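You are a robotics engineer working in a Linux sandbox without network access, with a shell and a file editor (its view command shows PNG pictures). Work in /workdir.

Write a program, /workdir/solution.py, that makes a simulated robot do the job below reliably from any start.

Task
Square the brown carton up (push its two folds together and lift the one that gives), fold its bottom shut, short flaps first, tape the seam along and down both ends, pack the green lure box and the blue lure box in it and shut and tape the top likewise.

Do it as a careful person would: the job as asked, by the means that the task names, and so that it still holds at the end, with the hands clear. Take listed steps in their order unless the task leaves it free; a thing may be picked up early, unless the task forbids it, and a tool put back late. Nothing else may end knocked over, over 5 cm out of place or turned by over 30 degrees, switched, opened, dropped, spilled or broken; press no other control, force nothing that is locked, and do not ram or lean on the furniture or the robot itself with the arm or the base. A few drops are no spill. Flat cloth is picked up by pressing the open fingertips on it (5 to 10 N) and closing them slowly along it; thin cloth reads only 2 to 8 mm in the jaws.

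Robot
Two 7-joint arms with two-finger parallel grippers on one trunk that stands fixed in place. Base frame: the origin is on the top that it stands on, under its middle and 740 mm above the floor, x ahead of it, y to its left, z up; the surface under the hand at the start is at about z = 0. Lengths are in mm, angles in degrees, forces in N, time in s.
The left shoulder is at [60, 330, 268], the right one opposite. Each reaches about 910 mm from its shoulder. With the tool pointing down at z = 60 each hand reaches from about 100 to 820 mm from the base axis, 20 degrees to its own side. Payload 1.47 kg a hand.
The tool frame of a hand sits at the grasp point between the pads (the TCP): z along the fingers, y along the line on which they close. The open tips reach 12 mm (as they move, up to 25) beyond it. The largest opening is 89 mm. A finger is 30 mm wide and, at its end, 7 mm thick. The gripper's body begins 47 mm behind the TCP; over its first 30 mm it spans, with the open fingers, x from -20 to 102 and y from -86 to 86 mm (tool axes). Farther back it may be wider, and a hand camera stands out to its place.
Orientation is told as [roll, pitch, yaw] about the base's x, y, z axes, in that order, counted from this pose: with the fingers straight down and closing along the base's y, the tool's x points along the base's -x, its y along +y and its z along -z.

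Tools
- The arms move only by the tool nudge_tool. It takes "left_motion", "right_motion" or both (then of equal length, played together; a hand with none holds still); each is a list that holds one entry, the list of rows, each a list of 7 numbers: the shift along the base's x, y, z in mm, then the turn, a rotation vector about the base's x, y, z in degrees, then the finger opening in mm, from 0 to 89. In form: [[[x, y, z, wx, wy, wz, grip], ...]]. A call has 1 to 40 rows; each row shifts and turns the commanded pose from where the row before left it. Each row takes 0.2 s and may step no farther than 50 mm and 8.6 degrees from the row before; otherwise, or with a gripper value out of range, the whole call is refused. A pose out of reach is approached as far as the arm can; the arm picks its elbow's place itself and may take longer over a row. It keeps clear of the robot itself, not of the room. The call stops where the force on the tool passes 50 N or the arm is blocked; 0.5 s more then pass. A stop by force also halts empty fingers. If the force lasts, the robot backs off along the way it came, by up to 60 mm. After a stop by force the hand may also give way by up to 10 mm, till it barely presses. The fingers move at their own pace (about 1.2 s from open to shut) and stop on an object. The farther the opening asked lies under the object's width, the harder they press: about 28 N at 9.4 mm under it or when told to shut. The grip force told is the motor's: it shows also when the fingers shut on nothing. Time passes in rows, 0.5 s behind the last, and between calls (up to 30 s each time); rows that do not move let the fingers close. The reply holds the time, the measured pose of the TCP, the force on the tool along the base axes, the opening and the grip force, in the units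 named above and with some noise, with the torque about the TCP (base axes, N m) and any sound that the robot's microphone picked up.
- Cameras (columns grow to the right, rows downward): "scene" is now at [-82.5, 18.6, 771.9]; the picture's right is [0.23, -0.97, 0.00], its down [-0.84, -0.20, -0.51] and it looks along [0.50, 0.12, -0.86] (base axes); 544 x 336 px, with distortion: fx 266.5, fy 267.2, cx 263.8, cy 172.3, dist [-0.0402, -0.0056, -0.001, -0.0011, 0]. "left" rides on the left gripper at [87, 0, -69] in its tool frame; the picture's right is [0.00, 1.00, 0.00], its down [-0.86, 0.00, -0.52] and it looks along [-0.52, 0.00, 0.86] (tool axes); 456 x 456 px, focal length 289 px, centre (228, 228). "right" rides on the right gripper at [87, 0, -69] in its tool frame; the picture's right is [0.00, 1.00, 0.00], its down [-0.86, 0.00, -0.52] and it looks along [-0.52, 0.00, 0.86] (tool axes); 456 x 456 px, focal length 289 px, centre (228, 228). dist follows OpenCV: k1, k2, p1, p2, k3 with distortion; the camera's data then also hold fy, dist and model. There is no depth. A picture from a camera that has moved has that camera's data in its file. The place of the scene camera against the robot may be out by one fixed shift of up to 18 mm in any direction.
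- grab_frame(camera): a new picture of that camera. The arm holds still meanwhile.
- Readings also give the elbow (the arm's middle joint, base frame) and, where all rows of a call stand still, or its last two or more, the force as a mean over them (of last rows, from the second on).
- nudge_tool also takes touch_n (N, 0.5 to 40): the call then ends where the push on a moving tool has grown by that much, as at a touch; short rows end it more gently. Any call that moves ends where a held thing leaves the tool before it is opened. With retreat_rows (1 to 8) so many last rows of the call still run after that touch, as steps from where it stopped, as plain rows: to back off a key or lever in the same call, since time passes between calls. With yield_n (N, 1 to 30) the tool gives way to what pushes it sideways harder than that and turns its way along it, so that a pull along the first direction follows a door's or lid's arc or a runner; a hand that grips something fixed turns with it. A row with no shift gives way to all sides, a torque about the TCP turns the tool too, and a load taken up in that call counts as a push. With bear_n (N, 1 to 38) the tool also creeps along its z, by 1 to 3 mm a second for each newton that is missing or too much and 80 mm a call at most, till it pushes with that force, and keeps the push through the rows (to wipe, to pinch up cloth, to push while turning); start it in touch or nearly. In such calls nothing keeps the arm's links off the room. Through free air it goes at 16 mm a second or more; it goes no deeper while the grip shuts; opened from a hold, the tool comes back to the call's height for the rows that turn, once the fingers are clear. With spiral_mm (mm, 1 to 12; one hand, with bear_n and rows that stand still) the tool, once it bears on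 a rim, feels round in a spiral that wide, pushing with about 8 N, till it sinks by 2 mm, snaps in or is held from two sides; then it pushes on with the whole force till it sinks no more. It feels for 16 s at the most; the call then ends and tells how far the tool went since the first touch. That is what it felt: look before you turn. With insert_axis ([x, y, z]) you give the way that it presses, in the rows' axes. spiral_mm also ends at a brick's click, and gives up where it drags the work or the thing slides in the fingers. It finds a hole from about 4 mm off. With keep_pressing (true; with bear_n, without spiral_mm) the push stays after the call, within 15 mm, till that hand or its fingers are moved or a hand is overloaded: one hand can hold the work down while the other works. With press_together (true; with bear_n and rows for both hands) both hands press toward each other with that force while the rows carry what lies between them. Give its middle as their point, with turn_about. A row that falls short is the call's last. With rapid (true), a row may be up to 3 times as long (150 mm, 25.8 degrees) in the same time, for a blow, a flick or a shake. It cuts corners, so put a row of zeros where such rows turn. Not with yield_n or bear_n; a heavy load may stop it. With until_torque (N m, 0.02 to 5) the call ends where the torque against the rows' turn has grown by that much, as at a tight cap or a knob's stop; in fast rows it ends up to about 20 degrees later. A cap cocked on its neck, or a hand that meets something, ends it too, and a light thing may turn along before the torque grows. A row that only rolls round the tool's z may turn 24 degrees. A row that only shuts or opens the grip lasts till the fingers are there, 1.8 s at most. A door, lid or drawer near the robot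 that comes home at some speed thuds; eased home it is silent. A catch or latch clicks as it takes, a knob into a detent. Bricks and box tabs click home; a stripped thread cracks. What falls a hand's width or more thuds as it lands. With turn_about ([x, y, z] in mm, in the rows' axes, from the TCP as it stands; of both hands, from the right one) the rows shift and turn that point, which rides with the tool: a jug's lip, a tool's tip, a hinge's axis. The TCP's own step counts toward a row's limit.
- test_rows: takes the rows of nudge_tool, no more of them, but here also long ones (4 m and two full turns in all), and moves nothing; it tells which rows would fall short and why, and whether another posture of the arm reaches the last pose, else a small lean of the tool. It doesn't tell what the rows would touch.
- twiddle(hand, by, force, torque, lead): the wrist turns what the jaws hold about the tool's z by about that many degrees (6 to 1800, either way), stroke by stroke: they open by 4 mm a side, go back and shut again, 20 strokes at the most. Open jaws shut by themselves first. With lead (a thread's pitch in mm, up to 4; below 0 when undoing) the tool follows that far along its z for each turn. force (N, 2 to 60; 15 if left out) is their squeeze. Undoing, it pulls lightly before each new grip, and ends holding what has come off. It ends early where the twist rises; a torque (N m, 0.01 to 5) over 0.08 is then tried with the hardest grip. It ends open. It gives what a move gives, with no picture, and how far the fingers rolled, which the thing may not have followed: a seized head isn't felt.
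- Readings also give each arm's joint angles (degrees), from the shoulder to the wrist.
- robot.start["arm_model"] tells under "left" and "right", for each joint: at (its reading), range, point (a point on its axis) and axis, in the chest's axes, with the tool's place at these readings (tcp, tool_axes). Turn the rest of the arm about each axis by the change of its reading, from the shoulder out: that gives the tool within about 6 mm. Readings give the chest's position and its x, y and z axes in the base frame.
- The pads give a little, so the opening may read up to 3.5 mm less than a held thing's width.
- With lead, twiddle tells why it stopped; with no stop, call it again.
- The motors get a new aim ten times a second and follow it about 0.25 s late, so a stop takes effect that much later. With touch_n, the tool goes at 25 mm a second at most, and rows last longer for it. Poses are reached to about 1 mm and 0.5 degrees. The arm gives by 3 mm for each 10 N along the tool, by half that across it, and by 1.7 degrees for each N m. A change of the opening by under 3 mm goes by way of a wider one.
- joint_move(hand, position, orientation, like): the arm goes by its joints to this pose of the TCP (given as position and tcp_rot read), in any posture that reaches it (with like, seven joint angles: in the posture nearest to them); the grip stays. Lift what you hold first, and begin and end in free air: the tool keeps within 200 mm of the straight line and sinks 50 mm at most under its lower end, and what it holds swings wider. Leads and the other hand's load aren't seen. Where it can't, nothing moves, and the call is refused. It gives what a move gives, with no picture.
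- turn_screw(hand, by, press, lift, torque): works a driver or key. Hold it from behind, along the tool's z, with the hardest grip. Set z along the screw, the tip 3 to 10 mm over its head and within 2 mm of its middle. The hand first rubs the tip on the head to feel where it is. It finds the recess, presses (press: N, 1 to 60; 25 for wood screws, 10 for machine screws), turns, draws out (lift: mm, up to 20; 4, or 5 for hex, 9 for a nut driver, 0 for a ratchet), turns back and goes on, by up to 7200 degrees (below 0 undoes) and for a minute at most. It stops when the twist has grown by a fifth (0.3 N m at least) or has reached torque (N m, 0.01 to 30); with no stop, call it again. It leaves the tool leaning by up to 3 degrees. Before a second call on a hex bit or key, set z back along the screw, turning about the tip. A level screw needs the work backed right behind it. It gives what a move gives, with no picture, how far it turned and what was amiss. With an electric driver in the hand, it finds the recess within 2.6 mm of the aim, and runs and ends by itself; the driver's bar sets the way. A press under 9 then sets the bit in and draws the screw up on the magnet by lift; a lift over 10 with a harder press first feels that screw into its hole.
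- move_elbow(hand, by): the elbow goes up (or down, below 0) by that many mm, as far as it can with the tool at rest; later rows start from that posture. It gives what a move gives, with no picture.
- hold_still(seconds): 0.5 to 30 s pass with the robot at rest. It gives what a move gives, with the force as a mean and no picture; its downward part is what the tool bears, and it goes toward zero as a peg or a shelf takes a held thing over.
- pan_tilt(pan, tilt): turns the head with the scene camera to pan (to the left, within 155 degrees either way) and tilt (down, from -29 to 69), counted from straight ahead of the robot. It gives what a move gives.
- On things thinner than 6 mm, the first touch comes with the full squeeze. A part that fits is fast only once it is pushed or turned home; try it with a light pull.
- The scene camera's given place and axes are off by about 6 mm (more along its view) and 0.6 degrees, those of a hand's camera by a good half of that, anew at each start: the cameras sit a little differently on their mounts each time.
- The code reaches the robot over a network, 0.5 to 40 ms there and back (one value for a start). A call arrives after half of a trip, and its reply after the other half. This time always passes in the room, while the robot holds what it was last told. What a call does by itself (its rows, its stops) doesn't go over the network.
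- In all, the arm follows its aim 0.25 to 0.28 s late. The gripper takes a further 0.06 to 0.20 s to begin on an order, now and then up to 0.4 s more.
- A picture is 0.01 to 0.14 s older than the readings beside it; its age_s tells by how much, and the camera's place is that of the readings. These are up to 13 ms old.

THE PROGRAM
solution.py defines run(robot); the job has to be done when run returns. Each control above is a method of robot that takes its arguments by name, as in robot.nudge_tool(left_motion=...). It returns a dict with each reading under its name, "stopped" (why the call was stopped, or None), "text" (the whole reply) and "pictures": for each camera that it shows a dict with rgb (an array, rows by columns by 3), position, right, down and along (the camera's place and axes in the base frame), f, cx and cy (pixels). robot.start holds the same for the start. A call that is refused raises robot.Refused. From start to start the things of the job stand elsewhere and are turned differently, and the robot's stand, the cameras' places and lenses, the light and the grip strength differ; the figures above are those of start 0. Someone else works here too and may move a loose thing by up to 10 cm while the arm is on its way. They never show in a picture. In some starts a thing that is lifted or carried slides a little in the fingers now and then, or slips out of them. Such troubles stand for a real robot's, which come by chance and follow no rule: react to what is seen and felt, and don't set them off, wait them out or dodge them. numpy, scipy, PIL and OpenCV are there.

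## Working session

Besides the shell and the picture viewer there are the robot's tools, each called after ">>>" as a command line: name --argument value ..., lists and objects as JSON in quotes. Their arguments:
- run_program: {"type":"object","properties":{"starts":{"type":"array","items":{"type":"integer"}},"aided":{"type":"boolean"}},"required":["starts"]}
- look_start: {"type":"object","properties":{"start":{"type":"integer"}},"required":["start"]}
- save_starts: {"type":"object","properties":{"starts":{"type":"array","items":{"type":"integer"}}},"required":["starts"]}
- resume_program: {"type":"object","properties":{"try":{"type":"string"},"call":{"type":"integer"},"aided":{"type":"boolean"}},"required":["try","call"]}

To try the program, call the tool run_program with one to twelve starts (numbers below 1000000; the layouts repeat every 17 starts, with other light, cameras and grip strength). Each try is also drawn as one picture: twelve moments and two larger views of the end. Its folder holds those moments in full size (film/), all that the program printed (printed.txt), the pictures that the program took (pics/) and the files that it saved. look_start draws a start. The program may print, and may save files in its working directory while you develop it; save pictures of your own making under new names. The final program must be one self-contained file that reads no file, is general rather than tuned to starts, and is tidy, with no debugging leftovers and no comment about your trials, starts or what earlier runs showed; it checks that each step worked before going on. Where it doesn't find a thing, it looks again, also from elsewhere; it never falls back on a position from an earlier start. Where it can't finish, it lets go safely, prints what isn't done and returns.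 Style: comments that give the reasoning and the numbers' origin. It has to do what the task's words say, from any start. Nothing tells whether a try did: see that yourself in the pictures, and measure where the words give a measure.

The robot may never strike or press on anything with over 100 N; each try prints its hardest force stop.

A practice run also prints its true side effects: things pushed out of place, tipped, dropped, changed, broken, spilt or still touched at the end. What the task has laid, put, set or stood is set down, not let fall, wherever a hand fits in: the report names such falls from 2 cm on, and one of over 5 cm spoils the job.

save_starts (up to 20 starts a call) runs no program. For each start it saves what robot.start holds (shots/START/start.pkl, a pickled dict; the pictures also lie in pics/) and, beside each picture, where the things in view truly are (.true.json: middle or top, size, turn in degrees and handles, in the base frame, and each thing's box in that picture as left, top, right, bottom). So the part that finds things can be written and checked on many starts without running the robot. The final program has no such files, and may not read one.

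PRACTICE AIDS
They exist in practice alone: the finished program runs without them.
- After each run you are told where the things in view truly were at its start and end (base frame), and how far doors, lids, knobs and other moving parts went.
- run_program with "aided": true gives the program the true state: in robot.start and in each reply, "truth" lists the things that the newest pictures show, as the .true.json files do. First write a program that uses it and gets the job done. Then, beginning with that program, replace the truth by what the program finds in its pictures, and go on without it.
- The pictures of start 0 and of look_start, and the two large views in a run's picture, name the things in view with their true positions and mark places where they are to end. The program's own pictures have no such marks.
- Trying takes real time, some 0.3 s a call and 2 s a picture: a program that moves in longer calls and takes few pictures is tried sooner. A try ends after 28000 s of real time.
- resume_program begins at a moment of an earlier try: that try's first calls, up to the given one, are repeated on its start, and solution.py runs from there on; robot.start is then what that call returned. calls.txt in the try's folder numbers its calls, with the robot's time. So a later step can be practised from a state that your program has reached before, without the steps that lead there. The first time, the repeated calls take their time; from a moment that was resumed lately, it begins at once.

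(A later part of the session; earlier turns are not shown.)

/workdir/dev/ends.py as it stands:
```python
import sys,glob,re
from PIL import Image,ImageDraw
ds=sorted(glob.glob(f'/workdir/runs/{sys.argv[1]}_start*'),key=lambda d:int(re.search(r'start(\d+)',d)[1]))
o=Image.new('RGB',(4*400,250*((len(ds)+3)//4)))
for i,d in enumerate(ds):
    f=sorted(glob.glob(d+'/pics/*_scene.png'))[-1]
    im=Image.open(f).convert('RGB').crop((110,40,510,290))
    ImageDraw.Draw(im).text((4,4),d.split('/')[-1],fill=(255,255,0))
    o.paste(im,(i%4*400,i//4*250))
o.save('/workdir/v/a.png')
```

```bash
cd /workdir/dev; python3 ends.py 116; cp ../v/a.png ../v/b.png; cd ..; python3 -c "
from PIL import Image, ImageDraw
import glob
im=Image.new('RGB',(5*300,2*300))
for c,s in enumerate((249,250,252,256,253)):
    g=sorted(glob.glob(f'runs/116_start{s}/pics/*_scene.png'))
    for r,f in enumerate(g[-8:-6]):
        a=Image.open(f).convert('RGB').crop((130,90,350,310)).resize((300,300)); ImageDraw.Draw(a).text((5,5),f'{s} {f[-13:]}'); im.paste(a,(c*300,r*300))
im.save('v/a.png')"; cmp solution.py final_115.py && cmp solution.py runs/116_start257/solution.py && echo "clean final in place"; grep -n "^import\|^from\|open(\|imwrite\|truth" solution.py; grep -c "" /dev/null; grep -H "Could not\|Not done" runs/11[56]_*/printed.txt | cut -c1-170
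```

```text
clean final in place
6:import contextlib
7:import itertools
8:import re
10:import cv2
11:import numpy as np
12:from scipy.spatial.transform import Rotation
0
runs/115_start238/printed.txt:Could not pack the blue lure box: the fingers landed on something beside the blue lure box.
runs/115_start239/printed.txt:Could not fold the bottom: a hand has missed its flap.
runs/115_start240/printed.txt:Could not slide the carton into place and set the head camera: the blue lure box is not in the fingers.
runs/115_start240/printed.txt:Could not tape the top: the tape gun has slid in the fingers.
runs/115_start241/printed.txt:Could not tape the bottom: stopped in row 11 (right hand): the held thing left the tool; the commanded pose is now the measured one.
runs/115_start241/printed.txt:Could not pack the blue lure box: stopped in row 7 (right hand): the held thing left the tool; the commanded pose is now the measured one.
runs/115_start241/printed.txt:Could not pack the blue lure box: stopped in row 7 (left hand): the held thing left the tool; the commanded pose is now the measured one.
runs/115_start242/printed.txt:Could not slide the carton into place and set the head camera: stopped in row 5 (left hand): the held thing left the tool; the commanded pos
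runs/115_start242/printed.txt:Could not tape the bottom: stopped in row 12 (right hand): the held thing left the tool; the commanded pose is now the measured one.
runs/115_start243/printed.txt:Could not pack the green lure box: the fingers landed on something beside the green lure box.
runs/116_start246/printed.txt:Could not pack the blue lure box: the fingers landed on something beside the blue lure box.
runs/116_start253/printed.txt:Could not tape the bottom: stopped in row 7 (right hand): the held thing left the tool; the commanded pose is now the measured one.
runs/116_start253/printed.txt:Could not pack the blue lure box: stopped in row 7 (left hand): the held thing left the tool; the commanded pose is now the measured one.
```

View /workdir/v/b.png

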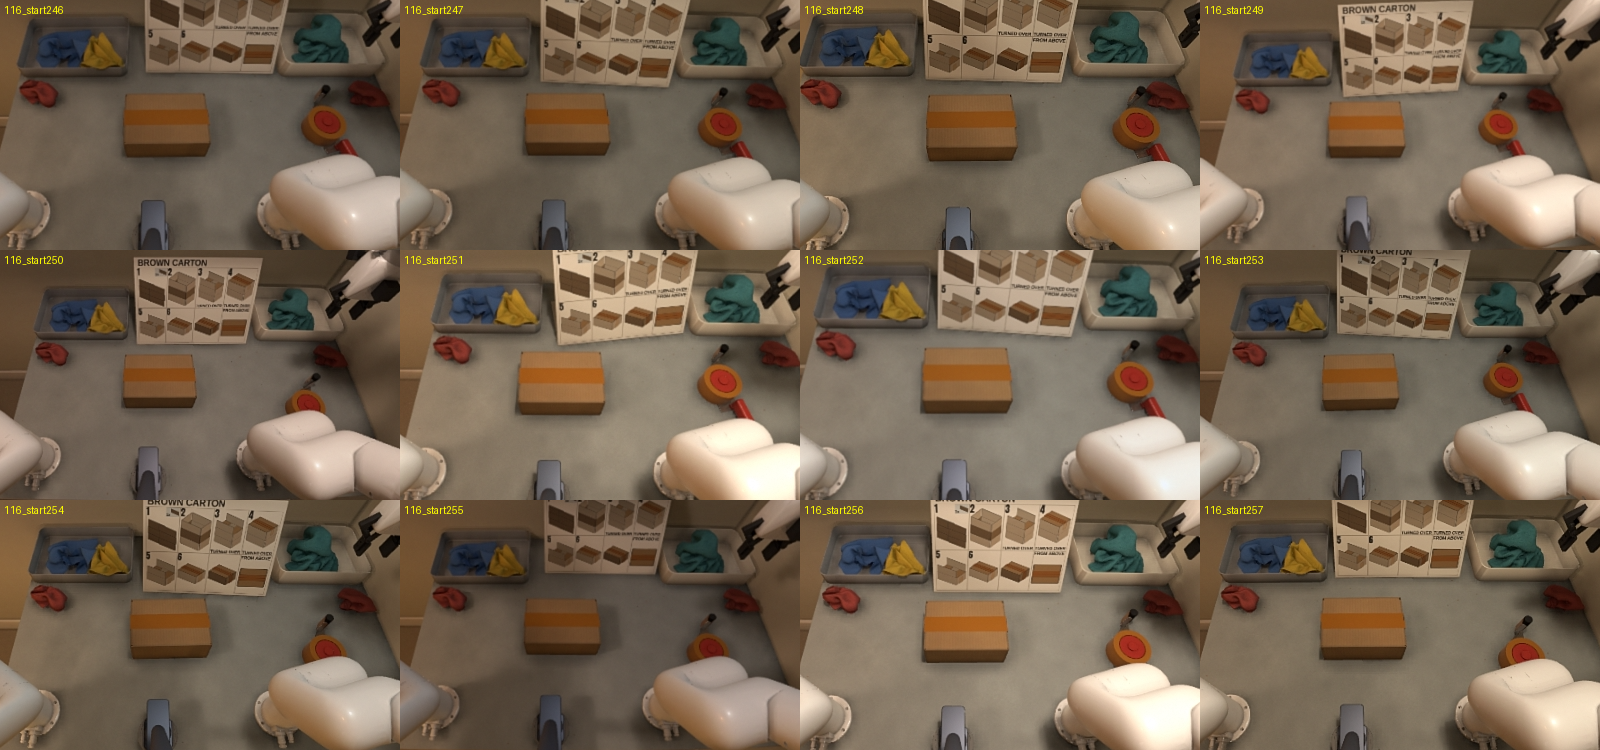

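View /workdir/v/a.png

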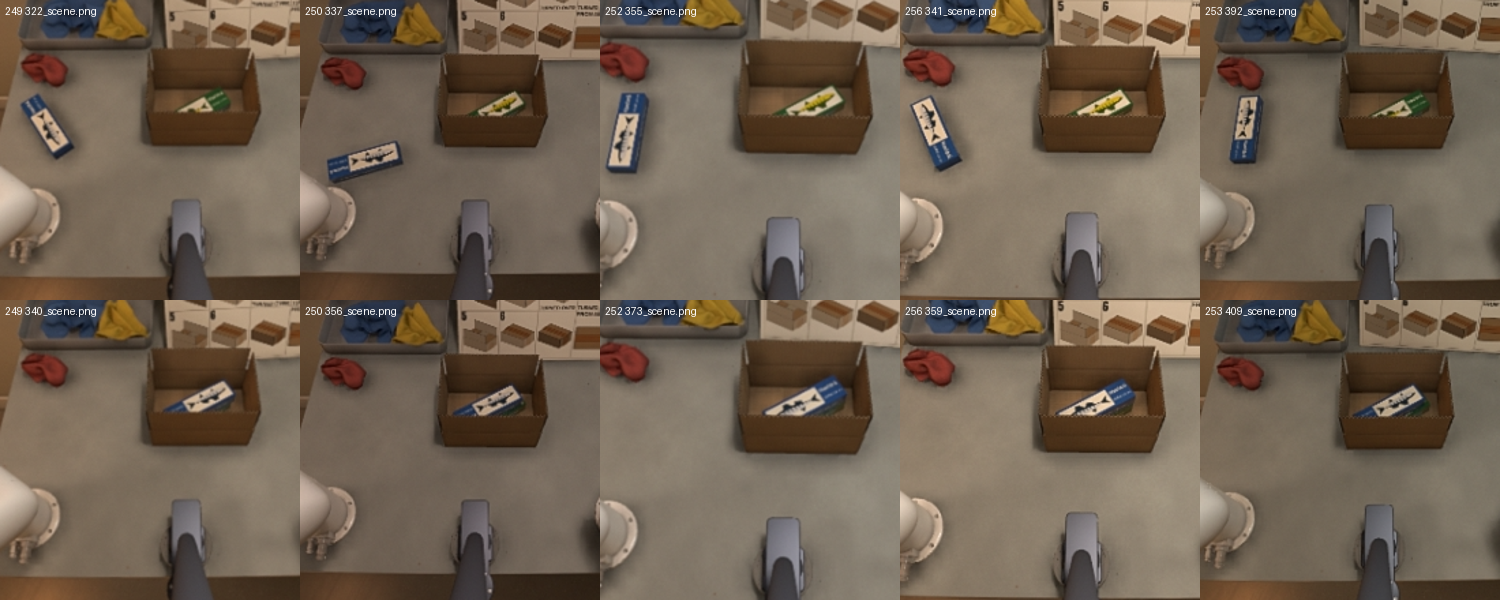

